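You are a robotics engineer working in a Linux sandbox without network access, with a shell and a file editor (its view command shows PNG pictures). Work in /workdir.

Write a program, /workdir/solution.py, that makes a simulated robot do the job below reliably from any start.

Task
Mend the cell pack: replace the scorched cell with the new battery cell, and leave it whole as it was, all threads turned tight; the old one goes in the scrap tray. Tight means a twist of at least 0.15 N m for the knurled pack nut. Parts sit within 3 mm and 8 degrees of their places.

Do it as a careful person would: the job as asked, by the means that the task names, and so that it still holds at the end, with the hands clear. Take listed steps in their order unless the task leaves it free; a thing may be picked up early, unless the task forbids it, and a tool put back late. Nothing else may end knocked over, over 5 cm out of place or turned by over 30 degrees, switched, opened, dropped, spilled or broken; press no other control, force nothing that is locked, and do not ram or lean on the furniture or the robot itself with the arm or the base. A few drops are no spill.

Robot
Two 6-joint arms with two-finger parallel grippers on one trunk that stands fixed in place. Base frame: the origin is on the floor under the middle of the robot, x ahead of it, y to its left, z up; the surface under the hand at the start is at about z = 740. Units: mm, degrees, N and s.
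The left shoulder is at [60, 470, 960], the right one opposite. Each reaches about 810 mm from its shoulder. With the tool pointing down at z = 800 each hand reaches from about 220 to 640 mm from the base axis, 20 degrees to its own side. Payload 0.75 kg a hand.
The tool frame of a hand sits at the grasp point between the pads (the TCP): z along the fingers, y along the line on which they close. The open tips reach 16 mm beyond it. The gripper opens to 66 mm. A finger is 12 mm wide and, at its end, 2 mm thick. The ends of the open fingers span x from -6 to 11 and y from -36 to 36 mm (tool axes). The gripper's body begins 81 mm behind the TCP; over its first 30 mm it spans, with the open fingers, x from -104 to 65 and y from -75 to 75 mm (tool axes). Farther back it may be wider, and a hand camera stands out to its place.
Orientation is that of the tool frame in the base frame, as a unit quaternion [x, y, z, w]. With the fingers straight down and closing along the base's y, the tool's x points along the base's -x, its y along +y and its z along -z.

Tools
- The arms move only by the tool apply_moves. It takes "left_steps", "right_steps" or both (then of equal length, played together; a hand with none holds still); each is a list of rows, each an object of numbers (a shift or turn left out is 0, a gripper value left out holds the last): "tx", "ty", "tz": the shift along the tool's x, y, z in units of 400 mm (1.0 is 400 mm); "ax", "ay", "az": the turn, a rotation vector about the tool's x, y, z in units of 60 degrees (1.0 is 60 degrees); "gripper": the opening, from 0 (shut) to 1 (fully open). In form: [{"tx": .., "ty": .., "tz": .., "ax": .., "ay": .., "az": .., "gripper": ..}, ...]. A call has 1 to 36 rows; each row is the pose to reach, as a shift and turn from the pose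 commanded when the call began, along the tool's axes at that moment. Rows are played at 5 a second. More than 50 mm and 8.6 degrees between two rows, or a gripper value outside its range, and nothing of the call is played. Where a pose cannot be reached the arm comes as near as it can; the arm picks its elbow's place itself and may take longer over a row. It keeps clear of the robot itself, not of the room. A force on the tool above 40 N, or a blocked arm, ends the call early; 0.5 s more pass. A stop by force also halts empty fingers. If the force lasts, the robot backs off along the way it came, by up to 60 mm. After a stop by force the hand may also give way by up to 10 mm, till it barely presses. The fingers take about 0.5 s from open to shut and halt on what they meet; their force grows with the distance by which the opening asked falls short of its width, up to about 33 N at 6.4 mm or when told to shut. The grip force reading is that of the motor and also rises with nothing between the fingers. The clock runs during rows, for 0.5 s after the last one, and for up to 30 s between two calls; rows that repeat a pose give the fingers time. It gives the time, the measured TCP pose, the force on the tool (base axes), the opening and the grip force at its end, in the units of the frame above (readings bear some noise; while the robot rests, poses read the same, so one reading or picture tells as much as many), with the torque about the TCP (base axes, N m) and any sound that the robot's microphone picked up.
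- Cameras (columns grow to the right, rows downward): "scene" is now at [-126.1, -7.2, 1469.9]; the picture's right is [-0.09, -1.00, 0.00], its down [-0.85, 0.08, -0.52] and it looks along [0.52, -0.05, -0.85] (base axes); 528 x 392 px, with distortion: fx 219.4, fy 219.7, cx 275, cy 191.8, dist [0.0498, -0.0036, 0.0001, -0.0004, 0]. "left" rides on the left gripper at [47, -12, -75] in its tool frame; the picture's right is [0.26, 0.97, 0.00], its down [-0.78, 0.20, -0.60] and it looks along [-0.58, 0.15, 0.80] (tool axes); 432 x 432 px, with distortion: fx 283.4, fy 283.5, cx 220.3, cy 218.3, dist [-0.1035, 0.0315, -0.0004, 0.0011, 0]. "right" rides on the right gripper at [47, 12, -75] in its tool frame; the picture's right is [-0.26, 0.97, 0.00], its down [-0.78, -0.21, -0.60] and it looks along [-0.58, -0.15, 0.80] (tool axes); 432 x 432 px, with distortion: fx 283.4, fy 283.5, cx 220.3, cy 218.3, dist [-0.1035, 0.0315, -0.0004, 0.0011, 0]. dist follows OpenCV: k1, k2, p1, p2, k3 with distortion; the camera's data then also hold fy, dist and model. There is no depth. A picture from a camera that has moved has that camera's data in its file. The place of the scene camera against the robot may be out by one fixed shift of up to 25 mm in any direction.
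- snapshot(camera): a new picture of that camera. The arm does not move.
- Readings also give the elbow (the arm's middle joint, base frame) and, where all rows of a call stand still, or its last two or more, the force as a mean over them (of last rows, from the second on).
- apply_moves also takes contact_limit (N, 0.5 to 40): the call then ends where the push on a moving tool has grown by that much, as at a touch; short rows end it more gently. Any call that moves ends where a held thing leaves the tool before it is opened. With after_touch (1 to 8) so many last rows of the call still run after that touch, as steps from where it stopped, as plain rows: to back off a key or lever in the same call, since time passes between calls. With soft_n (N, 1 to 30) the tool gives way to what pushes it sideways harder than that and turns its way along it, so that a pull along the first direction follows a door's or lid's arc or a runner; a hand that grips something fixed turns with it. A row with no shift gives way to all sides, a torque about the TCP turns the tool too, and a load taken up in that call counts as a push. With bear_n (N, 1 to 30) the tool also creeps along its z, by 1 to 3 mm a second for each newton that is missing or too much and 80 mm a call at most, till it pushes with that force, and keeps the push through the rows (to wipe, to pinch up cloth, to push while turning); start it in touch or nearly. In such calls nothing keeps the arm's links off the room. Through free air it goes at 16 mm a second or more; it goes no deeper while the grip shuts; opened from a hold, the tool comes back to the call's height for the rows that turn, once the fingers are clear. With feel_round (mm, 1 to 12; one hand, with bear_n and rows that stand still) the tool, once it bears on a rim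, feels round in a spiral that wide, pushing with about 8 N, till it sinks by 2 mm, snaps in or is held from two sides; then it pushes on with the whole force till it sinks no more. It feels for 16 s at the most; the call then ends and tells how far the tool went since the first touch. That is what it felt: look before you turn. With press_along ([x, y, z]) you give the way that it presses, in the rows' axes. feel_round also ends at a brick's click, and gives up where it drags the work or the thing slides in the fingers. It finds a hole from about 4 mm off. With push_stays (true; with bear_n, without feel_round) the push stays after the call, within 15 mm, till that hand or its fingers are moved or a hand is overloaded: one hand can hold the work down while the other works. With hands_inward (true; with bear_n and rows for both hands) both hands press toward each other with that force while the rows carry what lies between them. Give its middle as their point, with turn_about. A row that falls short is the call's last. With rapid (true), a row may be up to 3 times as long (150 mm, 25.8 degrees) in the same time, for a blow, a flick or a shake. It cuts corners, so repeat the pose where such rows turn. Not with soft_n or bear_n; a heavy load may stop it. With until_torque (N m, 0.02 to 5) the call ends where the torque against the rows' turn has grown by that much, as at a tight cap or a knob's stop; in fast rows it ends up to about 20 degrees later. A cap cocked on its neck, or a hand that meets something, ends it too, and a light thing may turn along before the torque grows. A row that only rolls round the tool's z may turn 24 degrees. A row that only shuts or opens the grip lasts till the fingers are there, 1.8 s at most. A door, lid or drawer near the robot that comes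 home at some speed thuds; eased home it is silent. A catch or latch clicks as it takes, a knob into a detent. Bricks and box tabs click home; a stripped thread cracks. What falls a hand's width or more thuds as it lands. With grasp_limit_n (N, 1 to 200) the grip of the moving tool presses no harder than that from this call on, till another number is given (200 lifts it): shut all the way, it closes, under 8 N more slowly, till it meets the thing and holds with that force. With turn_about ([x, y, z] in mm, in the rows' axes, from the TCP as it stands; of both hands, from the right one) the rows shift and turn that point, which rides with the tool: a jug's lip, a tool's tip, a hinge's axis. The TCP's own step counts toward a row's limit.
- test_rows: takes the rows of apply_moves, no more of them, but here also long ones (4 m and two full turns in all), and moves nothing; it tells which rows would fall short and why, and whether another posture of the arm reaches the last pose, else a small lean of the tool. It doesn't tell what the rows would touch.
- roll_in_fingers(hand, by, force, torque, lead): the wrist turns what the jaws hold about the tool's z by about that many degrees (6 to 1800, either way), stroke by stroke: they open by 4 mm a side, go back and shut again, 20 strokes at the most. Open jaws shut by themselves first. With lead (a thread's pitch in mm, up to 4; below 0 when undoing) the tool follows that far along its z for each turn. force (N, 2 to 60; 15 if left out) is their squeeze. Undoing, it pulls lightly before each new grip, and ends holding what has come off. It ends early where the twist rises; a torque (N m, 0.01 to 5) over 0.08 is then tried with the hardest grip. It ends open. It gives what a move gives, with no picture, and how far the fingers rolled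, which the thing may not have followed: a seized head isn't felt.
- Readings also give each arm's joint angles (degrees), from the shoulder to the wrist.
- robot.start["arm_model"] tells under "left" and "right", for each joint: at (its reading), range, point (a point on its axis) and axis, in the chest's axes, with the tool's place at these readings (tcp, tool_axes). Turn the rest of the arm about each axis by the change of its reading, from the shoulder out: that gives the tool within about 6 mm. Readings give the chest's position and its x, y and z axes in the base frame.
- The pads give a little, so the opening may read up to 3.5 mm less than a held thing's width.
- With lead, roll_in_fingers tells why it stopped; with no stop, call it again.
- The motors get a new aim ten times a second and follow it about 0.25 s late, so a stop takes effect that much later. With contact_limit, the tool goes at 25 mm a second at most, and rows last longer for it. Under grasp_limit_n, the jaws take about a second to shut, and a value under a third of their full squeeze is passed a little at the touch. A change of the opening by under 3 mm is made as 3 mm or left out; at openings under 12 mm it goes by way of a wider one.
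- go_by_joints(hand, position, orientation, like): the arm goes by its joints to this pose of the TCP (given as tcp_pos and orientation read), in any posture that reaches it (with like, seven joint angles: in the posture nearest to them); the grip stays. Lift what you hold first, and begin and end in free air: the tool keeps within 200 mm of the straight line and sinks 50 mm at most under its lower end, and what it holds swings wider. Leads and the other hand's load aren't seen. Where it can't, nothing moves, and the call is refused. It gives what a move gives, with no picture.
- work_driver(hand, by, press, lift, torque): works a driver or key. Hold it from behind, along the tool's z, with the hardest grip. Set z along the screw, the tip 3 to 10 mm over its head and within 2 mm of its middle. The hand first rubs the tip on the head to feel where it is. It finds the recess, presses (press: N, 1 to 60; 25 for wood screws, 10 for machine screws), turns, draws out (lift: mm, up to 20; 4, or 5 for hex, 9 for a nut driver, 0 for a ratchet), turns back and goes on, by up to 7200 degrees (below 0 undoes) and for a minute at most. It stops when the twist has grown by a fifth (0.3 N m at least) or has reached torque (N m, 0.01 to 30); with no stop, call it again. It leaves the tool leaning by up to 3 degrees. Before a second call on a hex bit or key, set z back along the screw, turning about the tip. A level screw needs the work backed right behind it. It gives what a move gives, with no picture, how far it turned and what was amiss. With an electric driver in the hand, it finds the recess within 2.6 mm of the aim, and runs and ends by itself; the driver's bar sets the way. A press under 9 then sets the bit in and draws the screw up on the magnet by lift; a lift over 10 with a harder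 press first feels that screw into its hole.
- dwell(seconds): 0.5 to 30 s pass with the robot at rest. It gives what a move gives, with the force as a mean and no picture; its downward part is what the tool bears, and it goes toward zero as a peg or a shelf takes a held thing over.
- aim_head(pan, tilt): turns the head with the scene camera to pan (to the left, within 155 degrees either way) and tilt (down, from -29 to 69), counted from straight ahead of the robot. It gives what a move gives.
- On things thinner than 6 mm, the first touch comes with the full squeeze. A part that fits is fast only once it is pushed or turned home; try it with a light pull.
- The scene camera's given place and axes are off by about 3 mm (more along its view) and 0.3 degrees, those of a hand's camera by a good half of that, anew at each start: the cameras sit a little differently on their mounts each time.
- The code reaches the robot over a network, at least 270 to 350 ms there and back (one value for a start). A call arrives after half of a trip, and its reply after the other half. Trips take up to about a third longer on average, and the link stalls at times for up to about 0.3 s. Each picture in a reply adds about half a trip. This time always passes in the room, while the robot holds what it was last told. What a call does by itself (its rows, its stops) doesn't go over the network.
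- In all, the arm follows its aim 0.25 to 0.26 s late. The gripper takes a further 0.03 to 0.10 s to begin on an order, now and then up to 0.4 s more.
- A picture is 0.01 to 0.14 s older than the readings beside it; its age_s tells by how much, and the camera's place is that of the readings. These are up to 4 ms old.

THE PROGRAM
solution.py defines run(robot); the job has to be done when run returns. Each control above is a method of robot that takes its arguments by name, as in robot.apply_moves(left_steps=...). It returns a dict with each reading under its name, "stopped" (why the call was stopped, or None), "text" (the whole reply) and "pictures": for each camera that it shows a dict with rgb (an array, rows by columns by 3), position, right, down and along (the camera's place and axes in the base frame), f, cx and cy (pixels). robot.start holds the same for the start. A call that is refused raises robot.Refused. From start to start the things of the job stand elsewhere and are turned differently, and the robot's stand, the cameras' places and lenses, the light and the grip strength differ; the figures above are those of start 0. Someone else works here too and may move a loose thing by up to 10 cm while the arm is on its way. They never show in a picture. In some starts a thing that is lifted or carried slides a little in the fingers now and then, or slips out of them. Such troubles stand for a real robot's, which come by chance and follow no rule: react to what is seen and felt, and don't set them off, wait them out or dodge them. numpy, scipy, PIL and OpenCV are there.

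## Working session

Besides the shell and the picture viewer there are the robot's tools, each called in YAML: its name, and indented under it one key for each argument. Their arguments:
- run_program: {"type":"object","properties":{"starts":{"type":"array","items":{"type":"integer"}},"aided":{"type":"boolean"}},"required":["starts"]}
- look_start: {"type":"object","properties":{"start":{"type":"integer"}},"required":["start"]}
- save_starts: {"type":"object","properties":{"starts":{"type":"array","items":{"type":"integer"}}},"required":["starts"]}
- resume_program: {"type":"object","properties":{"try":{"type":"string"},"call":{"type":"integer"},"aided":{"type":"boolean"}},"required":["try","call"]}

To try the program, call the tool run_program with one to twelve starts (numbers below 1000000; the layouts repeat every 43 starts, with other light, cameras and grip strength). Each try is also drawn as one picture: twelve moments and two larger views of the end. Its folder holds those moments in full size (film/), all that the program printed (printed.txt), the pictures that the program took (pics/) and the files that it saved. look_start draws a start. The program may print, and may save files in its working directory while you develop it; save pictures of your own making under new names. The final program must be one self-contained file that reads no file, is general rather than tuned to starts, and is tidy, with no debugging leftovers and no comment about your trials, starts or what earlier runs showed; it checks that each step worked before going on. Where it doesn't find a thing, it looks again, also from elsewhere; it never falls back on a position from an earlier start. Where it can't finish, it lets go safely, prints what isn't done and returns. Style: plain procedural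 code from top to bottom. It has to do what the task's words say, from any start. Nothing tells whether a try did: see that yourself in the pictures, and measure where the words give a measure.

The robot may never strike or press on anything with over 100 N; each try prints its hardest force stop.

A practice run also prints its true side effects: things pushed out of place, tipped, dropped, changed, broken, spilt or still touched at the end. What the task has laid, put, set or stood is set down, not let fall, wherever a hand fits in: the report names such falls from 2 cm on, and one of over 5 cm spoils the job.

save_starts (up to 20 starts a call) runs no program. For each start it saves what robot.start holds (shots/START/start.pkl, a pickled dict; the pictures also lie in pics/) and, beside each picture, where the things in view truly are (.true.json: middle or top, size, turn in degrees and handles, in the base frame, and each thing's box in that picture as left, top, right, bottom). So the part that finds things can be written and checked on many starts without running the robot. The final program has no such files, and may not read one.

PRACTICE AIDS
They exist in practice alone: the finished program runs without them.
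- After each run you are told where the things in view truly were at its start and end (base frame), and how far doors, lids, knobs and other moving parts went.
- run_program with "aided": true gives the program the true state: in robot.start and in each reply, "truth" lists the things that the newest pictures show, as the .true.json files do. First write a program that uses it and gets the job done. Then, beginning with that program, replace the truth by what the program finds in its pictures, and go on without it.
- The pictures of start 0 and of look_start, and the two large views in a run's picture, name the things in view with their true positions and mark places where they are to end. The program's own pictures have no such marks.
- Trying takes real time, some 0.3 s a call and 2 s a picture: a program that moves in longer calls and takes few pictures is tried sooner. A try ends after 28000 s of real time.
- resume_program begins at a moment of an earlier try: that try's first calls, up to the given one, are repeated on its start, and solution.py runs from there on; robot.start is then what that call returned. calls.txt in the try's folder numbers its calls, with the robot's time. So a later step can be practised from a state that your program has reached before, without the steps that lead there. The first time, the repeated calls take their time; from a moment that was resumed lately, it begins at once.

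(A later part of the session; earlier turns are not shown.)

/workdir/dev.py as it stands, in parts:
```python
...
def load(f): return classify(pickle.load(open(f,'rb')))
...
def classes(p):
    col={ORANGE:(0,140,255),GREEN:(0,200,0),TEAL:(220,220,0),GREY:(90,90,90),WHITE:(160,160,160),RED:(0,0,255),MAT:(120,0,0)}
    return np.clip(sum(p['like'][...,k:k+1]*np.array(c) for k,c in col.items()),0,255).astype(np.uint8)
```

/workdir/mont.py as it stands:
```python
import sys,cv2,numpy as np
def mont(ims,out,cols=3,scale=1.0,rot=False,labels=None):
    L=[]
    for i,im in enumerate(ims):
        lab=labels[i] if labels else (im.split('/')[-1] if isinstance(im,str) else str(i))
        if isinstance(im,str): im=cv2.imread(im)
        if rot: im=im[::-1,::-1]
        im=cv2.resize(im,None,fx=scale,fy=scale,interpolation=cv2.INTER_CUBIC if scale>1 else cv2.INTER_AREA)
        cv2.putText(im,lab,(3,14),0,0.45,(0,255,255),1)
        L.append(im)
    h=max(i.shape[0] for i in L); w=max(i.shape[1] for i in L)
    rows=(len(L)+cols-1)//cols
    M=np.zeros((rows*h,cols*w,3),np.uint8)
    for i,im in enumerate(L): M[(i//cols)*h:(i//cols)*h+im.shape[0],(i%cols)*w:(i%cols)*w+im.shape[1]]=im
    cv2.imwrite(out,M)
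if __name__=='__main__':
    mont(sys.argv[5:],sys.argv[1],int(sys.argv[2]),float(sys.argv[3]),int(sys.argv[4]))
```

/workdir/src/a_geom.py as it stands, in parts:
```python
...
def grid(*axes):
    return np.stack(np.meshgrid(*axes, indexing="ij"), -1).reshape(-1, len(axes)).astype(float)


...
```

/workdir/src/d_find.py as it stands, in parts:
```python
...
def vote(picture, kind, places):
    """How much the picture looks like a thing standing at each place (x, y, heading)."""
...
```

View /workdir/runs/033_start25/film.png

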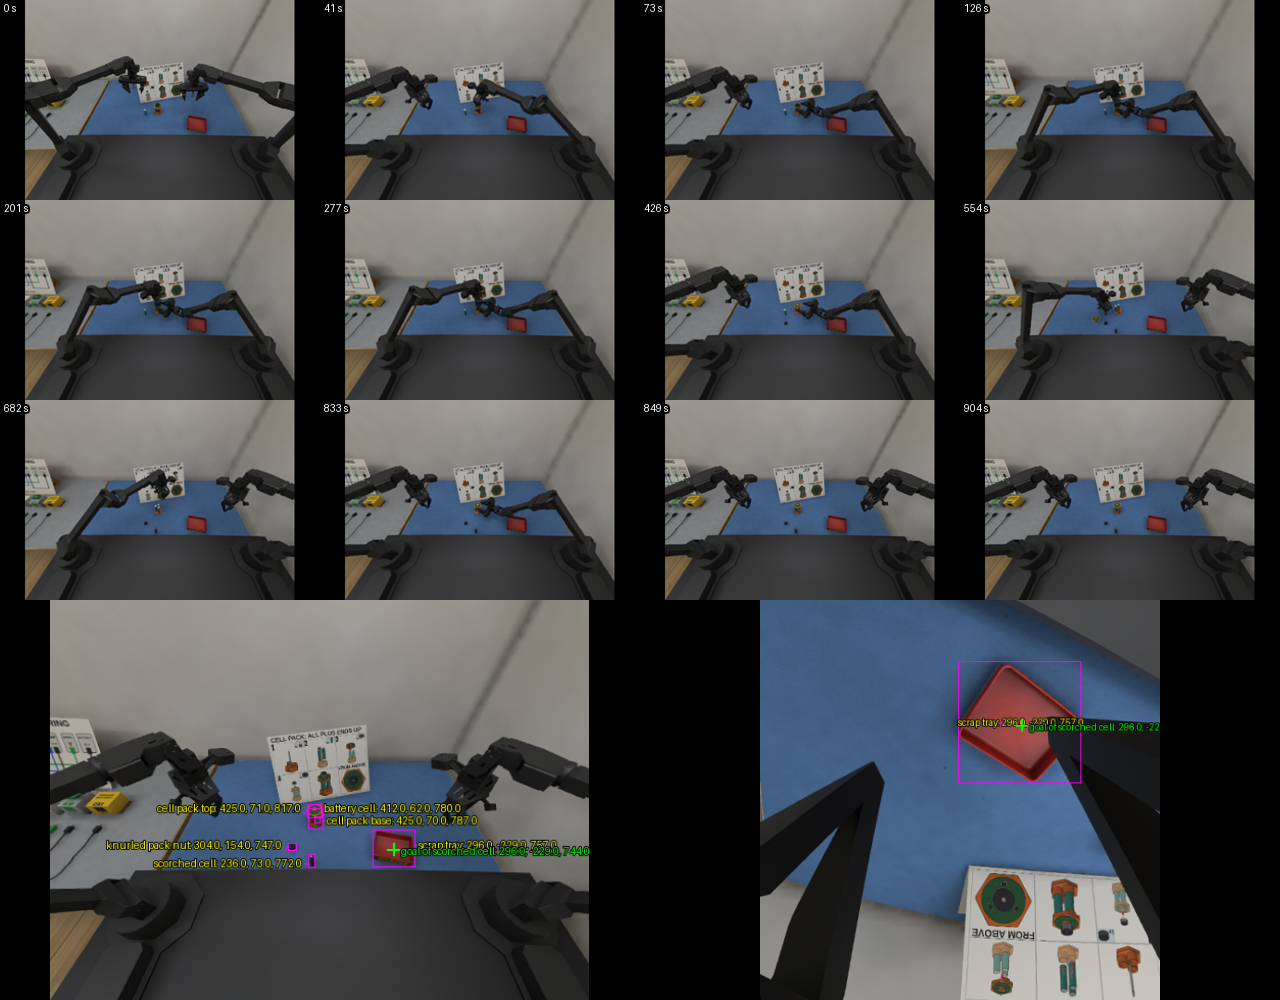

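```bash
cd /workdir; for s in 7 25; do ls runs/033_start$s/*.pic | wc -l; done; awk '$1>364 && $1<406' runs/033_start7/o.txt | cut -c1-170; echo; awk '$1>100 && $1<135' runs/033_start7/o.txt | cut -c1-170
```

```text
50
68
366.9 UNDO 5.44 -0.06 1.3 24.2
368.5 pull -0.31 [-0.5, 1.3, -8.1] 823.72
373.6 pic 260
373.6 regrip 0.89 [365.73  37.14 740.36] 0.36 55.06
375.3 steer left [2.15 0.25 0.   0.09 0.16 0.16] [3.5, -4.7, -0.3] [-0.01  0.45  0.16]
376.3 steer left [-0.99  0.09 -0.28  0.16 -0.71  0.13] [-1.4, 0.7, -0.9] [-0.01  0.04  0.13]
377.4 steer left [-1.19 -0.01 -0.18  0.16 -0.71  0.13] [-3.0, 3.2, -0.9] [-0.03 -0.17  0.13]
378.5 steer left [ 0.64  0.46  0.13  0.05 -0.31  0.14] [1.2, -2.0, 1.3] [-0.12 -0.02  0.14]
383.0 UNDO 5.83 0.0 2.9 24.8
384.7 pull 1.09 [-0.3, 0.4, -4.4] 823.72
385.7 pull 1.51 [0.9, -0.8, -1.6] 823.72
386.7 pull 2.32 [1.1, -1.6, -0.2] 823.72
387.7 pull 2.26 [3.5, -4.8, -0.1] 823.72
388.7 pull 1.95 [2.8, -5.1, 1.7] 823.72
389.7 pull 1.95 [-0.7, 0.3, 4.0] 823.62
390.8 pull 1.56 [1.1, -0.9, 9.3] 823.62
391.9 pull 1.18 [1.4, -1.1, 8.4] 823.52
392.9 pull -0.51 [1.7, -2.8, 8.3] 823.62
393.9 pull -2.52 [0.7, 0.1, 9.1] 823.62
400.0 pic 281
400.0 regrip 0.78 [364.29  38.77 740.95] 0.66 55.54
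401.7 shove left [-1.02 -1.75 -5.74  0.37 -0.87 -0.06] [6.9, -9.6, -1.5]
402.7 shove left [-0.04 -0.22  0.59 -0.14  0.5  -0.02] [5.6, -8.6, -1.4]
404.3 SETBACK the fingers missed the nut

100.3 steer left [-0.32 -0.2  -1.27  0.51  0.14  0.04] [0.2, 0.2, 1.4] [-0.16  0.09  0.17]
104.8 UNDO 0.0 0.03 6.1 25.0
106.4 pull 0.01 [1.4, -2.4, -4.3] 824.12
107.5 pull -0.4 [3.5, -5.1, -3.8] 824.32
108.5 pull 0.32 [3.2, -4.3, 5.1] 823.52
109.5 pull 0.31 [2.1, -3.9, 7.2] 823.52
110.5 pull 0.03 [0.4, 0.1, 7.8] 823.72
111.6 pull 0.11 [-1.1, 0.7, 12.2] 823.52
112.7 pull -0.18 [-0.8, 2.0, 14.8] 823.72
113.7 pull 0.15 [-3.0, 5.5, 17.4] 823.62
114.8 pull -0.64 [-5.4, 9.1, 16.6] 823.72
115.9 pull -2.24 [-4.6, 6.7, 19.3] 823.52
121.9 pic 80
121.9 regrip 0.91 [360.18  39.93 740.28] 0.07 54.95
123.6 shove left [-1.03  0.3  -4.72  0.4  -0.16 -0.4 ] [-2.0, 2.5, -0.7]
124.6 shove left [-1.   -0.92 -3.7  -0.   -0.62 -0.07] [0.9, -2.0, -1.7]
125.7 steer left [-0.48 -0.51 -1.77 -0.12 -0.58 -0.09] [-2.2, 2.6, -3.0] [ 0.47 -1.12 -0.28]
126.7 steer left [-0.91 -0.66 -1.1   0.06 -0.77 -0.11] [-0.5, 1.1, -3.7] [ 0.75 -1.41 -0.29]
127.7 steer left [ 1.14 -0.13 -0.46 -0.23 -0.18  0.01] [4.2, -6.7, -2.5] [ 0.61 -1.02 -0.16]
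128.7 steer left [ 1.11  0.56 -0.32 -0.38 -0.26  0.01] [4.1, -5.7, -2.0] [ 0.5  -0.85 -0.16]
129.8 steer left [-0.03  0.49 -0.12 -0.34 -0.51 -0.  ] [1.9, -1.8, -2.8] [ 0.41 -0.86 -0.17]
134.2 UNDO 0.39 -0.03 -0.2 24.2
```

```bash
cd /workdir; awk '$1<100' runs/033_start7/o.txt | grep -v -E "spot|pic" | cut -c1-170; ls -l --time-style=full-iso runs/033_start7/*.pic | awk '{print $7,$9}' | cut -c1-8,18- | head -40
```

```text
0.0 mount left [ 2.16 -1.93  0.27] 0.99
0.0 mount right [ 2.46  0.69 -0.29] 1.0
0.0 CHECKPOINT s0 0
0.0 STEP 0 find the things {}
10.8 mount left [ 2.15 -1.94  0.3 ] 0.97
10.8 fit pack 0.97 226 [214, 226] [370.05  50.02 733.87] 4.46
10.8 calibrate left [ -0.02  -0.46  -0.29   4.44   0.06   0.25  -0.    -0.    -0.02 -23.18 -20.82   1.05] 0.02
15.8 fit pack 1.0 217 [217, 206] [347.58  30.23 740.57] 0.29
15.8 calibrate left [ 0.   -0.43 -0.24  4.13  0.04  0.02 -0.    0.   -0.02  1.07  1.26 -0.32] 0.02
21.8 fit pack 0.99 215 [215, 200] [348.9   31.02 739.51] 0.26
21.8 calibrate left [ 0.   -0.48 -0.19  4.18 -0.02  1.09 -0.15  0.09 -0.02  0.1  -0.59  0.98] 0.26
25.3 fit pack 0.98 214 [214, 197] [348.97  31.04 739.98] 0.2
25.3 calibrate left [-0.   -0.48 -0.18  4.24 -0.04  0.83 -0.02  0.07 -0.02 -0.22 -0.14 -0.26] 0.27
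34.8 mount right [ 2.44  0.7  -0.25] 0.97
34.8 fit pack 0.83 191 [191, 190] [355.02  53.05 745.17] 2.37
34.8 calibrate right [ -0.     0.22   0.14   0.01   1.99  -0.    -0.     0.     0.01  -7.94 -13.82  -0.  ] 0.01
39.5 fit pack 0.99 216 [216, 207] [348.21  40.45 738.45] 0.52
39.5 calibrate right [ 0.    0.11  0.08 -0.38  1.81 -0.01  0.   -0.    0.    2.97  0.56  0.  ] 0.01
45.2 fit pack 0.99 213 [213, 204] [350.54  39.7  740.39] 0.39
45.2 calibrate right [ 0.    0.13  0.09 -0.62  1.84  2.47 -0.28 -0.2   0.    1.09 -1.64 -2.63] 0.17
52.9 fit pack 0.92 232 [232, 202] [351.11  40.14 739.13] 0.62
52.9 calibrate right [-0.    0.19 -0.02 -0.52  1.71  1.22 -0.13 -0.26 -0.07 -0.02  1.23  1.17] 0.27
57.0 fit pack 0.96 214 [214, 202] [352.82  41.21 739.86] 0.55
57.0 calibrate right [-0.    0.2  -0.05 -0.54  1.78  1.19 -0.04 -0.03 -0.11 -0.39 -0.43 -0.03] 0.43
62.4 join [3.82 9.6 ]
62.4 CHECKPOINT s1 35
62.4 STEP 1 take the nut off {'leaflet': (514, -47, 740, -98), 'tray': (368, -218, 740, 91), 'pack': (357, 36, 740, 54), 'new': (445, 201, 740, 0)}
62.4 ARRANGE [0. 0. 0. 0. 0. 0.]
62.4 PLAN {'cost': np.float64(4.486579795700503), 'worker': 'left', 'holder': 'right', 'way': np.float64(84.6156202613138), 'stroke': (np.float64(-35.475410107705216), np
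70.2 fit pack 0.85 183 [183, 136] [357.22  36.83 739.3 ] 0.28
70.2 SIDE [-0.42  0.39 -0.7   0.    0.   -1.39] [ 44.3  30.3 114.2 -65.9 -40.9  37.4]
73.4 steer right [-1.76 -1.4   1.31 -0.39  0.68 -0.09] [-2.5, -3.8, 3.8] [ 0.39 -1.19 -0.8 ]
74.4 steer right [-0.09  0.8   1.11 -1.04  1.09  0.21] [-2.0, -3.5, 3.2] [ 0.02 -1.16 -0.46]
76.8 shove right [-5.3  -1.29 -0.37 -0.06 -0.77 -0.24] [-3.2, -3.5, 1.7]
77.8 steer right [-1.79 -1.13 -1.02  0.06  0.04 -0.15] [-1.9, -1.8, 1.6] [ 0.42 -1.83 -0.68]
78.9 steer right [ 0.47  0.64 -0.89 -0.38  0.61 -0.12] [-1.6, -2.7, 2.5] [ 0.18 -1.64 -0.62]
81.6 press [ 1.03 -0.47 -1.07 -0.15  1.08  0.  ] [-3.6, -4.2, 4.2]
82.6 press [ 1.02 -0.24 -1.65 -0.09  1.36  0.05] [-4.0, -6.0, 6.8]
87.3 fit pack 0.95 221 [221, 208] [358.36  38.7  740.17] 0.53
90.3 steer left [-0.21 -0.02 -1.65 -0.    0.26  0.18] [-2.6, 3.7, 0.7] [-0.2   0.51  0.14]
91.8 steer left [ 0.41 -0.18 13.91  0.24  0.19  0.24] [0.7, -2.2, 3.3] [0.02 0.39 0.14]
93.0 steer left [ 0.32 -0.48  7.5   0.26  0.19  0.41] [1.0, -1.5, 2.8] [0.06 0.48 0.25]
94.1 steer left [-0.34 -0.1   4.84  0.15 -0.12 -0.05] [0.5, -0.9, 2.5] [0.04 0.24 0.18]
95.1 steer left [-0.1  -0.19  1.02  0.27 -0.15 -0.02] [0.2, 0.8, 2.5] [0.17 0.13 0.17]
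97.5 regrip 0.93 [359.26  39.66 740.42] 0.43 55.0
99.2 steer left [-0.95  1.35 -0.58  0.17 -0.11 -0.08] [1.4, -1.6, 1.4] [-0.21  0.05  0.05]
12:23:091 runs/033_start7/p0004.pic
12:23:197 runs/033_start7/p0007.pic
12:23:268 runs/033_start7/p0010.pic
12:23:351 runs/033_start7/p0013.pic
12:23:395 runs/033_start7/p0015.pic
12:23:517 runs/033_start7/p0020.pic
12:23:574 runs/033_start7/p0023.pic
12:24:055 runs/033_start7/p0026.pic
12:24:146 runs/033_start7/p0030.pic
12:24:200 runs/033_start7/p0032.pic
12:24:270 runs/033_start7/p0035.pic
12:24:396 runs/033_start7/p0039.pic
12:25:062 runs/033_start7/p0052.pic
12:25:265 runs/033_start7/p0061.pic
12:26:321 runs/033_start7/p0080.pic
12:27:474 runs/033_start7/p0104.pic
12:28:567 runs/033_start7/p0127.pic
12:29:396 runs/033_start7/p0136.pic
12:30:238 runs/033_start7/p0148.pic
12:30:594 runs/033_start7/p0157.pic
12:31:255 runs/033_start7/p0164.pic
12:31:486 runs/033_start7/p0172.pic
12:32:045 runs/033_start7/p0180.pic
12:32:171 runs/033_start7/p0187.pic
12:32:484 runs/033_start7/p0205.pic
12:33:236 runs/033_start7/p0226.pic
12:33:431 runs/033_start7/p0238.pic
12:33:599 runs/033_start7/p0247.pic
12:34:245 runs/033_start7/p0260.pic
12:35:025 runs/033_start7/p0281.pic
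12:35:375 runs/033_start7/p0300.pic
12:35:443 runs/033_start7/p0304.pic
12:36:038 runs/033_start7/p0317.pic
12:36:193 runs/033_start7/p0327.pic
12:36:574 runs/033_start7/p0353.pic
12:37:030 runs/033_start7/p0357.pic
12:37:226 runs/033_start7/p0374.pic
12:37:336 runs/033_start7/p0383.pic
12:38:036 runs/033_start7/p0403.pic
12:38:099 runs/033_start7/p0407.pic
```

```bash
cd /workdir; awk '$1>380 && $1<633' runs/033_start25/o.txt | grep -v -E " pic " | sed -E 's/\] \[[^],]*\]$/]/' | cut -c1-130
```

```text
380.4 UNDO 5.78 0.02 0.8 24.9
382.1 pull 4.59 [-0.5, 1.0, -3.6] 823.58
383.2 pull 5.08 [0.1, -0.6, -1.3] 823.58
386.1 steer left [-0.85  0.32 12.7   0.02 -0.16  0.02] [-1.7, 0.5, -2.7]
387.2 load nut 0.93 38 [ 0.76  0.39 17.65]
394.0 load nut 0.95 39 [ 0.53  0.47 17.75]
395.6 lower left 17.72 [-3.4, 3.3, 3.3]
397.1 lower left 9.81 [-1.9, 2.9, 2.6]
398.4 lower left 4.42 [-2.7, 3.5, 2.2]
399.4 lower left 1.21 [-3.6, 2.8, 2.2]
400.5 lower left -0.88 [-3.2, 4.2, 4.3]
401.6 lower left -0.98 [-5.6, 6.5, 12.3]
401.6 DOWN left nut [ 1.5  -1.44 -0.99 -0.2  -0.3  -0.01]
407.4 steer left [ 0.08 -0.46  3.63  0.35 -0.12  0.12] [2.3, -2.0, -4.7]
408.7 steer left [ 0.19 -0.41  9.44  0.34 -0.23  0.13] [0.8, -1.3, -4.5]
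410.0 steer left [-0.15 -0.71 14.94  0.34 -0.35  0.13] [1.0, -1.5, -4.6]
411.2 steer left [-0.77  0.68 21.8  -0.12 -0.32  0.02] [2.3, -2.4, -4.6]
412.5 steer left [-0.7  -0.44 26.62  0.11 -0.44  0.03] [0.7, -1.0, -4.0]
413.7 fit nut 0.95 57 [57] [300.73 158.02 740.  ] 0.0
423.3 clipped right [ 1.82  3.86 23.97  2.22 -1.55 -0.22]
423.3 steer right [-5.42 -2.29 11.58 -0.1   0.42 -0.24] [3.8, 5.6, -6.7]
424.6 clipped right [ 3.07  2.93 22.85  1.84 -1.49 -0.27]
424.6 steer right [-1.88 -1.82 17.47 -0.56  1.73 -0.25] [3.6, 4.7, -5.2]
425.8 steer right [ 1.05 -0.31 23.69 -0.76  2.26 -0.52] [4.1, 4.6, -6.2]
430.9 CHECKPOINT s2 301
430.9 STEP 2 take the top off {'leaflet': (540, 34, 740, -76), 'tray': (290, -215, 740, 78), 'pack': (420, 70, 740, -26), 'new': (
435.4 fit pack 0.96 288 [288, 269] [418.42  71.04 740.25] 0.4
438.7 shove left [-0.66 -0.61 -1.5  -0.14 -0.25  0.01] [2.7, -2.2, 2.1]
440.4 steer left [ 0.04 -0.78 13.9   0.02 -0.2  -0.01] [1.3, -0.7, 2.6]
441.7 steer left [ 0.06 -0.1   9.06 -0.09  0.12  0.08] [1.8, -0.2, 1.9]
443.0 steer left [ 0.33  0.04  4.86 -0.09  0.12  0.07] [0.7, -2.0, 2.1]
444.1 steer left [-0.29  0.08  1.76 -0.09  0.12  0.06] [1.6, -1.1, 2.4]
445.1 steer left [-0.69 -0.02 -1.14 -0.25  0.07  0.06] [-0.5, 0.7, 2.5]
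446.8 TAKE left top 54.3 [ 1.63 -0.22  6.48]
449.7 steer left [-1.57  0.52  2.44 -0.32 -0.61  0.01] [-0.8, 1.3, -3.2]
451.0 steer left [-1.15  0.61  6.78 -0.21 -0.92 -0.08] [-1.9, 0.8, -3.1]
452.2 steer left [-0.79  0.11  8.18 -0.16 -0.82 -0.07] [2.5, -2.4, -3.8]
453.6 steer left [-0.93  0.1  13.09 -0.21 -0.92 -0.06] [1.3, -1.3, -5.5]
454.8 steer left [ 0.1   0.11 20.45  0.01 -0.52 -0.06] [3.4, -3.6, -3.5]
456.1 steer left [ 0.5   0.25 25.05 -0.14 -0.56 -0.05] [1.1, -1.0, -4.4]
457.4 steer left [ 0.17  0.21 31.05 -0.14 -0.57 -0.04] [1.2, -2.2, -4.6]
463.4 load top 0.93 260 [ 1.49  0.43 17.55]
466.5 steer left [ 1.96 -0.48 -1.48 -0.32 -0.   -0.05] [1.7, -0.4, 2.2]
466.5 lower left 12.51 [1.7, -0.4, 2.2]
467.7 lower left 6.07 [-0.8, 0.6, 2.5]
468.8 lower left 3.05 [-0.4, 0.5, 1.5]
469.8 lower left 0.65 [-0.7, 0.4, 4.4]
470.9 lower left 0.56 [-2.8, 2.8, 13.8]
470.9 DOWN left top [-0.36 -0.86  0.57  0.15  0.68  0.09]
476.5 steer left [-1.87  1.16  2.52 -0.22 -0.54  0.17] [2.1, -2.2, -3.8]
477.8 steer left [-2.77  1.05  7.63 -0.18 -0.71  0.27] [-0.1, 0.2, -4.6]
479.1 steer left [-0.01  0.09 14.47  0.25  0.11  0.18] [2.7, -2.2, -5.0]
480.4 steer left [ 0.03  0.26 20.36  0.16  0.17  0.18] [0.3, -1.4, -3.8]
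481.6 steer left [-0.07  0.45 26.06  0.17  0.17  0.19] [1.1, -0.4, -4.2]
482.7 fit top 0.92 260 [260, 238] [339.14 238.9  740.32] 0.26
482.7 CHECKPOINT s3 339
482.7 STEP 3 take the scorched cell out {'leaflet': (540, 34, 740, -76), 'tray': (290, -215, 740, 78), 'pack': (418, 71, 740, -25)
486.7 fit open pack 0.91 174 [115, 61, 110, 60, 174, 59] [418.53  71.9  740.11] 0.02
486.7 plus [0.   0.86 1.  ]
491.8 fit open pack 0.95 189 [189, 68, 131, 62, 137, 70] [418.18  72.28 740.11] 0.02
495.3 shove left [ 0.6  -0.16 -0.93  0.1   0.04  0.03] [-0.5, 1.8, 2.3]
496.8 steer left [ 0.3   0.   13.58  0.24 -0.04  0.01] [0.0, -0.8, 2.9]
498.1 steer left [ 0.41  0.37  8.67  0.14 -0.08  0.  ] [2.6, -1.6, 2.4]
499.3 steer left [-0.61 -0.78  2.01  0.53 -0.2  -0.01] [-2.2, 3.2, 2.1]
500.3 steer left [-0.76 -1.42 -0.57  0.82 -0.35 -0.01] [-4.1, 4.7, 1.5]
501.4 steer left [-0.78  0.8  -1.53  0.17 -0.19  0.13] [2.3, -2.0, 1.1]
502.5 steer left [ 0.22  0.33 -2.22  0.21  0.06  0.13] [2.7, -3.9, 1.4]
504.2 TAKE left old 16.5 [2.69 0.34 5.59]
507.1 steer left [-0.03 -2.4   1.85  0.58  0.07  0.12] [0.9, -1.3, -3.6]
508.4 steer left [-0.17 -1.78  6.44  0.47  0.04  0.12] [4.9, -6.3, -4.1]
509.7 steer left [-0.08 -1.75 10.54  0.47  0.04  0.13] [0.5, -0.9, -4.8]
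511.0 steer left [-0.21  0.09 15.74  0.36  0.01  0.14] [1.4, -0.5, -3.7]
512.3 steer left [-0.23  0.73 23.03  0.22  0.09  0.04] [0.8, -1.1, -4.8]
513.5 steer left [ 0.01  1.48 29.61  0.11  0.06  0.05] [0.1, -0.7, -4.7]
519.1 load old 0.44 20 [-7.39 -0.01 61.56]
519.1 load old 0.57 21 [-9.03  0.07 61.29]
521.1 lower left 16.92 [-2.8, 5.5, 0.9]
522.5 lower left 11.14 [-1.3, 2.8, 1.6]
523.8 lower left 5.13 [-0.8, 1.8, 2.1]
524.9 lower left 2.92 [0.5, -1.2, 2.7]
525.9 lower left -0.17 [0.1, -0.2, 2.1]
527.0 lower left -1.58 [0.4, -0.1, 6.7]
528.1 lower left -1.7 [-1.5, 2.8, 11.9]
528.1 DOWN left old [ 4.73 -4.92 -1.72 -0.8  -0.69  0.05]
533.9 steer left [-0.42 -2.42  0.34  0.45 -0.47  0.16] [0.4, -0.8, -3.6]
535.2 steer left [-0.92 -2.98  3.03  0.69 -0.69  0.07] [1.9, -0.5, -3.7]
536.5 steer left [-0.42 -0.79  8.75  0.47 -0.69 -0.06] [0.5, -0.5, -4.7]
537.8 steer left [ 0.06  1.35 16.11 -0.23 -0.34  0.12] [1.6, -4.2, -4.0]
539.0 steer left [-0.15 -0.37 20.4   0.24 -0.44  0.05] [0.1, -0.3, -4.1]
540.3 steer left [-0.39 -0.54 26.14  0.26 -0.44 -0.05] [0.6, -0.7, -4.6]
541.5 fit old 0.74 28 [28] [233.06  75.27 740.  ] 0.0
541.5 CHECKPOINT s4 382
541.5 STEP 4 put the new cell in {'leaflet': (540, 34, 740, -76), 'tray': (290, -215, 740, 78), 'pack': (418, 72, 740, -145), 'new
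544.6 fit new 0.91 107 [107] [385.78 170.95 740.01] 0.0
547.5 shove left [ 1.06  0.27 -0.28 -0.29 -0.01  0.23] [0.9, -0.8, 2.6]
549.2 steer left [-0.18 -1.18 13.56  0.09 -0.28  0.22] [0.6, -1.0, 2.3]
550.4 steer left [-1.23 -0.16  6.89 -0.2  -0.67  0.36] [-1.7, 1.2, 2.2]
551.6 steer left [-0.03 -0.12  3.22 -0.17  0.06  0.09] [-1.5, 0.0, 2.3]
552.7 steer left [-0.83 -0.36  0.85 -0.3  -0.26  0.09] [-0.6, 1.2, 1.7]
553.7 steer left [-0.23  0.7   0.63 -0.47 -0.07  0.19] [-0.5, 0.5, 2.0]
555.4 TAKE left new 16.5 [2.21 0.72 8.52]
558.4 steer left [-2.54  0.47  1.06 -0.14 -0.68  0.01] [-0.6, -1.3, -4.5]
559.6 steer left [-1.28  0.41  7.53 -0.16 -0.43  0.01] [-0.5, -0.8, -4.8]
566.6 load new 0.75 99 [ 1.07  1.09 64.44]
566.6 fit open pack 0.81 69 [69, 13, 45, 17, 31, 11] [417.59  73.12 740.09] 0.01
570.2 load new 0.73 96 [ 1.19  1.23 64.99]
570.2 fit open pack 0.89 74 [74, 60, 73, 60, 75, 64] [417.99  72.48 740.12] 0.0
572.4 shove left [ 1.21 -0.31 -1.19  0.25  0.07 -0.19] [0.2, 0.2, 2.0]
574.0 steer left [-0.65 -0.13  5.73  0.36  0.11 -0.2 ] [1.2, -1.4, 1.5]
575.1 steer left [-1.26 -0.92  3.76  0.57 -0.19 -0.2 ] [-1.0, 1.4, 0.8]
576.3 steer left [-1.38 -0.93 -1.53  0.68 -0.16 -0.21] [0.8, -1.5, 1.2]
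577.4 steer left [ 0.16 -0.27 -2.56  0.43  0.25 -0.32] [-3.3, 4.0, 0.3]
577.4 lower left 17.94 [-3.3, 4.0, 0.3]
578.9 lower left 14.34 [-0.5, 1.8, 3.9]
580.1 lower left 13.71 [-1.7, 3.4, 13.8]
580.1 INSERT new (0, 0) 13.71 [ 1.04  2.23 13.68  0.03  0.36 -0.21]
583.1 steer left [-0.63 -3.47 -6.58  0.9  -0.2  -0.12] [-1.3, 0.5, -2.8]
584.4 steer left [-0.35 -3.49 -5.57  0.98 -0.05 -0.12] [0.2, -0.9, -4.4]
585.8 steer left [-0.16 -1.84 -1.12  0.54  0.18 -0.11] [1.1, -0.4, -5.7]
587.0 steer left [0.06 1.46 6.5  0.04 0.27 0.02] [0.7, -1.2, -4.6]
588.4 steer left [ 0.17  0.82 12.1  -0.07  0.23  0.02] [1.8, -1.9, -5.6]
590.6 load new 0.67 86 [ 1.14  1.22 65.3 ]
590.6 fit open pack 0.81 77 [68, 63, 66, 64, 77, 66] [417.95  71.76 740.15] 0.0
592.9 load new 0.68 89 [ 0.58  1.19 65.13]
592.9 fit open pack 0.35 43 [37, 33, 33, 43, 45, 37] [421.91  73.18 740.21] 0.0
592.9 spot open pack 423.13 71.25 0.0 0.7
592.9 spot open pack 401.23 68.78 0.0 0.52
592.9 spot open pack 417.16 51.06 0.0 0.5
592.9 fit open pack 0.36 41 [46, 31, 35, 17, 44, 30, 16, 33, 42, 10, 41, 35, 11, 42, 43, 19, 36, 45] [421.02  74.28 740.04] 0.0
592.9 fit open pack 0.1 15 [13, 11, 7, 5, 8, 16, 9, 14, 12, 15, 5, 8, 11, 15, 4, 15, 8, 13] [410.22  75.57 740.01] 0.0
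592.9 fit open pack 0.07 12 [12, 9, 9, 7, 13, 12, 12, 12, 11, 8, 6, 12, 6, 3, 8, 11, 9, 8] [423.35  58.25 740.  ] 0.0
599.5 load new 0.67 85 [ 0.3   1.36 65.68]
599.5 fit open pack 0.95 207 [151, 86, 207, 78, 134, 73] [417.77  71.81 740.22] 0.03
603.6 load new 0.76 98 [ 1.33  1.22 65.14]
603.6 fit open pack 0.93 79 [79, 62, 77, 61, 79, 66] [417.82  72.18 740.25] 0.0
605.8 shove left [-0.07  0.26  0.23  0.04 -0.45  0.43] [1.3, 0.3, 2.1]
607.0 steer left [-0.04  0.07  7.14  0.18 -0.54  0.16] [0.6, -0.6, 2.0]
608.1 steer left [-0.17 -0.01  3.55  0.18 -0.54  0.16] [0.6, -0.3, 2.3]
609.1 steer left [ 0.07  0.01  0.55  0.29 -0.51  0.15] [0.4, -0.1, 1.6]
609.1 lower left 21.06 [0.4, -0.1, 1.6]
610.7 lower left 14.25 [0.1, 1.9, 3.2]
612.0 lower left 6.65 [0.9, -0.5, 2.4]
613.0 lower left 3.25 [1.0, -0.7, 2.7]
614.1 lower left 0.85 [1.3, -1.2, 2.5]
615.2 lower left -2.63 [0.3, 0.4, 4.0]
616.3 lower left -2.73 [-0.2, 1.2, 8.8]
616.3 INSERT new (0, 0) -2.73 [ 0.44 -0.24 -2.74  0.22 -0.31 -0.24]
622.1 steer left [-0.95 -2.68  0.09  0.72 -0.    0.26] [2.9, -1.8, -2.5]
623.4 steer left [-0.72 -3.43  1.62  0.98 -0.04  0.01] [-1.0, 1.3, -3.5]
624.7 steer left [ 0.23 -0.44  7.12  0.15  0.3   0.16] [5.3, -6.1, -3.2]
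626.1 steer left [ 0.02 -0.58 10.93  0.15  0.3   0.16] [1.4, -0.9, -5.5]
627.3 steer left [ 0.2   0.14 17.12  0.15  0.31  0.17] [0.5, -0.8, -3.3]
628.6 steer left [ 0.18 -0.27 22.33  0.26  0.35  0.15] [1.1, -0.9, -4.8]
629.9 steer left [ 0.03  0.63 29.72  0.15  0.32  0.2 ] [1.8, 0.3, -3.7]
632.7 fit open pack 0.95 234 [234, 73, 234, 72, 232, 72] [418.    72.02 740.23] 0.04
632.7 plus [1. 1. 1.]
632.7 CHECKPOINT s5 447
632.7 STEP 5 put the top back {'leaflet': (540, 34, 740, -76), 'tray': (290, -215, 740, 78), 'pack': (418, 71, 740, -145), 'nut': 
```

```bash
cd /workdir; awk '$1>632 && $1<785' runs/033_start25/o.txt | grep -v -E " steer | lower " | sed -E 's/\] \[[^],]*\]$/]/' | cut -c1-130;  awk '$1>750 && $1<770' runs/033_start25/o.txt | grep -E " steer | lower " | sed -E 's/\] \[[^],]*\]$/]/' | cut -c1-130
```

```text
632.7 pic 447
632.7 fit open pack 0.95 234 [234, 73, 234, 72, 232, 72] [418.    72.02 740.23] 0.04
632.7 plus [1. 1. 1.]
632.7 CHECKPOINT s5 447
632.7 STEP 5 put the top back {'leaflet': (540, 34, 740, -76), 'tray': (290, -215, 740, 78), 'pack': (418, 71, 740, -145), 'nut': 
637.0 pic 450
637.0 fit top 0.9 262 [262, 233] [339.36 238.82 740.55] 0.36
651.3 TAKE left top 54.3 [2.32 0.07 7.5 ]
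659.2 load top 0.92 256 [ 1.5   0.29 18.62]
659.2 pic 466
659.2 fit open pack 0.79 199 [190, 28, 199, 30, 199, 30] [418.35  71.15 740.23] 0.03
668.7 load top 0.93 258 [ 1.45  0.3  18.66]
668.7 pic 469
668.7 fit open pack 0.85 191 [188, 28, 191, 30, 192, 28] [417.96  72.4  740.25] 0.02
674.0 load top 0.93 258 [ 1.53  0.32 18.65]
674.0 pic 471
674.0 fit open pack 0.86 215 [211, 39, 215, 47, 218, 41] [417.53  71.03 740.37] 0.02
674.0 SETBACK the pack doesn't stay in place
687.0 load top 0.96 265 [ 1.46  0.34 18.69]
687.0 pic 479
694.6 DOWN left top [-0.66  0.29  0.06  0.63  0.72 -0.04]
705.4 pic 494
705.4 fit top 0.91 260 [260, 235] [378.77 180.27 740.54] 0.15
710.3 pic 497
710.3 spot tray 290.71 -215.57 78.75 1.0
710.3 spot open pack 379.0 180.0 0.0 0.51
710.3 spot open pack 756.25 218.62 0.0 0.52
710.3 spot open pack 421.75 74.25 0.0 0.47
710.3 spot old 499.2 224.37 0.0 0.79
710.3 spot old 498.35 480.44 0.0 0.77
710.3 spot old 591.64 -152.05 0.0 0.77
710.3 spot nut 463.0 523.88 0.0 0.89
710.3 spot nut 417.25 -468.0 0.0 0.87
710.3 spot nut 489.64 482.44 0.0 0.85
716.2 pic 500
716.2 fit top 0.94 268 [268, 245] [378.62 180.1  740.31] 0.11
719.2 shove left [ 0.84  0.23 -0.63 -0.18  0.04  0.1 ] [-0.4, -0.5, 1.4]
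729.2 TAKE left top 54.3 [ 0.77 -0.51  6.98]
739.2 load top 0.95 260 [ 2.59  0.37 18.01]
739.2 pic 516
739.2 fit open pack 0.81 196 [196, 29, 188, 32, 193, 33] [418.52  70.94 740.38] 0.03
742.8 load top 0.94 257 [ 2.55  0.37 18.03]
742.8 pic 519
742.8 fit open pack 0.92 54 [52, 48, 53, 48, 54, 48] [417.86  71.51 740.4 ] 0.0
748.0 load top 0.94 260 [ 2.58  0.38 18.02]
748.0 pic 521
748.0 fit open pack 0.98 57 [57, 52, 57, 52, 57, 52] [417.83  71.32 740.42] 0.0
769.1 INSERT top (0, 0) -0.05 [ 3.76 -0.91 -0.07  0.28  0.59 -0.04]
783.6 pic 549
783.6 fit pack 0.97 300 [300, 275] [419.26  69.77 740.43] 0.23
783.6 CHECKPOINT s6 549
783.6 STEP 6 screw the nut tight {'leaflet': (540, 34, 740, -76), 'tray': (290, -215, 740, 78), 'pack': (419, 69, 740, 94), 'nut':
783.6 PLAN {'cost': np.float64(1.5054761369991638), 'worker': 'left', 'holder': 'right', 'way': np.float64(424.4825115698333), 'st
750.5 steer left [ 0.5  -0.53  7.57 -0.19 -0.85 -0.07] [5.8, -7.4, -1.3]
751.5 steer left [ 0.81 -0.52  5.24 -0.03 -0.54 -0.08] [6.3, -9.2, -0.7]
752.6 steer left [ 0.69  0.11  4.44 -0.3  -0.54 -0.49] [5.7, -7.1, 0.2]
753.7 steer left [ 0.61  0.05  4.34 -0.29 -0.54  0.02] [2.1, -1.9, -0.4]
754.8 steer left [ 1.    0.04  4.23 -0.23 -0.44  0.02] [3.7, -4.1, 1.5]
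755.9 steer left [-0.77  0.51  0.25 -0.29 -0.54  0.01] [3.2, -2.6, 1.0]
756.9 steer left [-0.86  0.45  0.05 -0.29 -0.54  0.01] [-0.7, 0.5, 0.8]
757.9 steer left [-0.86  0.45  0.05 -0.29 -0.54  0.01] [-3.0, 4.1, -0.7]
759.0 steer left [-0.99 -1.24  0.24  0.12 -0.49  0.01] [-3.1, 3.8, -0.8]
759.0 lower left 29.25 [-3.1, 3.8, -0.8]
760.5 lower left 27.86 [0.9, -0.5, 2.9]
762.0 lower left 20.07 [-0.2, -1.3, 2.3]
763.5 lower left 11.88 [0.3, -0.2, 2.8]
764.8 lower left 5.78 [1.1, -0.4, 1.2]
765.9 lower left 2.98 [0.6, -0.7, 2.4]
767.0 lower left 0.78 [1.1, -0.4, 4.6]
768.1 lower left 0.28 [-0.6, 0.6, 6.7]
769.1 lower left -0.05 [-1.5, 1.9, 12.5]
```

```bash
cd /workdir; cat > x.py <<'E'
exec(open('dev.py').read())
p=load('runs/033_start25/p0497.pic')
im=p['rgb'][150:300,130:420]; c=classes(p)[150:300,130:420]
out=np.vstack([cv2.resize(im[:,:,::-1],None,fx=4,fy=4,interpolation=cv2.INTER_CUBIC),cv2.resize(c,None,fx=4,fy=4,interpolation=cv2.INTER_NEAREST)])
cv2.imwrite('pics/a.png',out)
for k,xy in (('nut',(300,158)),('old',(233,75))):
    pl=grid(np.arange(-12,13)+xy[0],np.arange(-12,13)+xy[1],[0]); v=vote(p,k,pl); print(k,v.max(),pl[v.argmax()])
E
python3 x.py
```

```text
nut 0.5863298 [306. 158.   0.]
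old 0.7037919 [230.  77.   0.]
```

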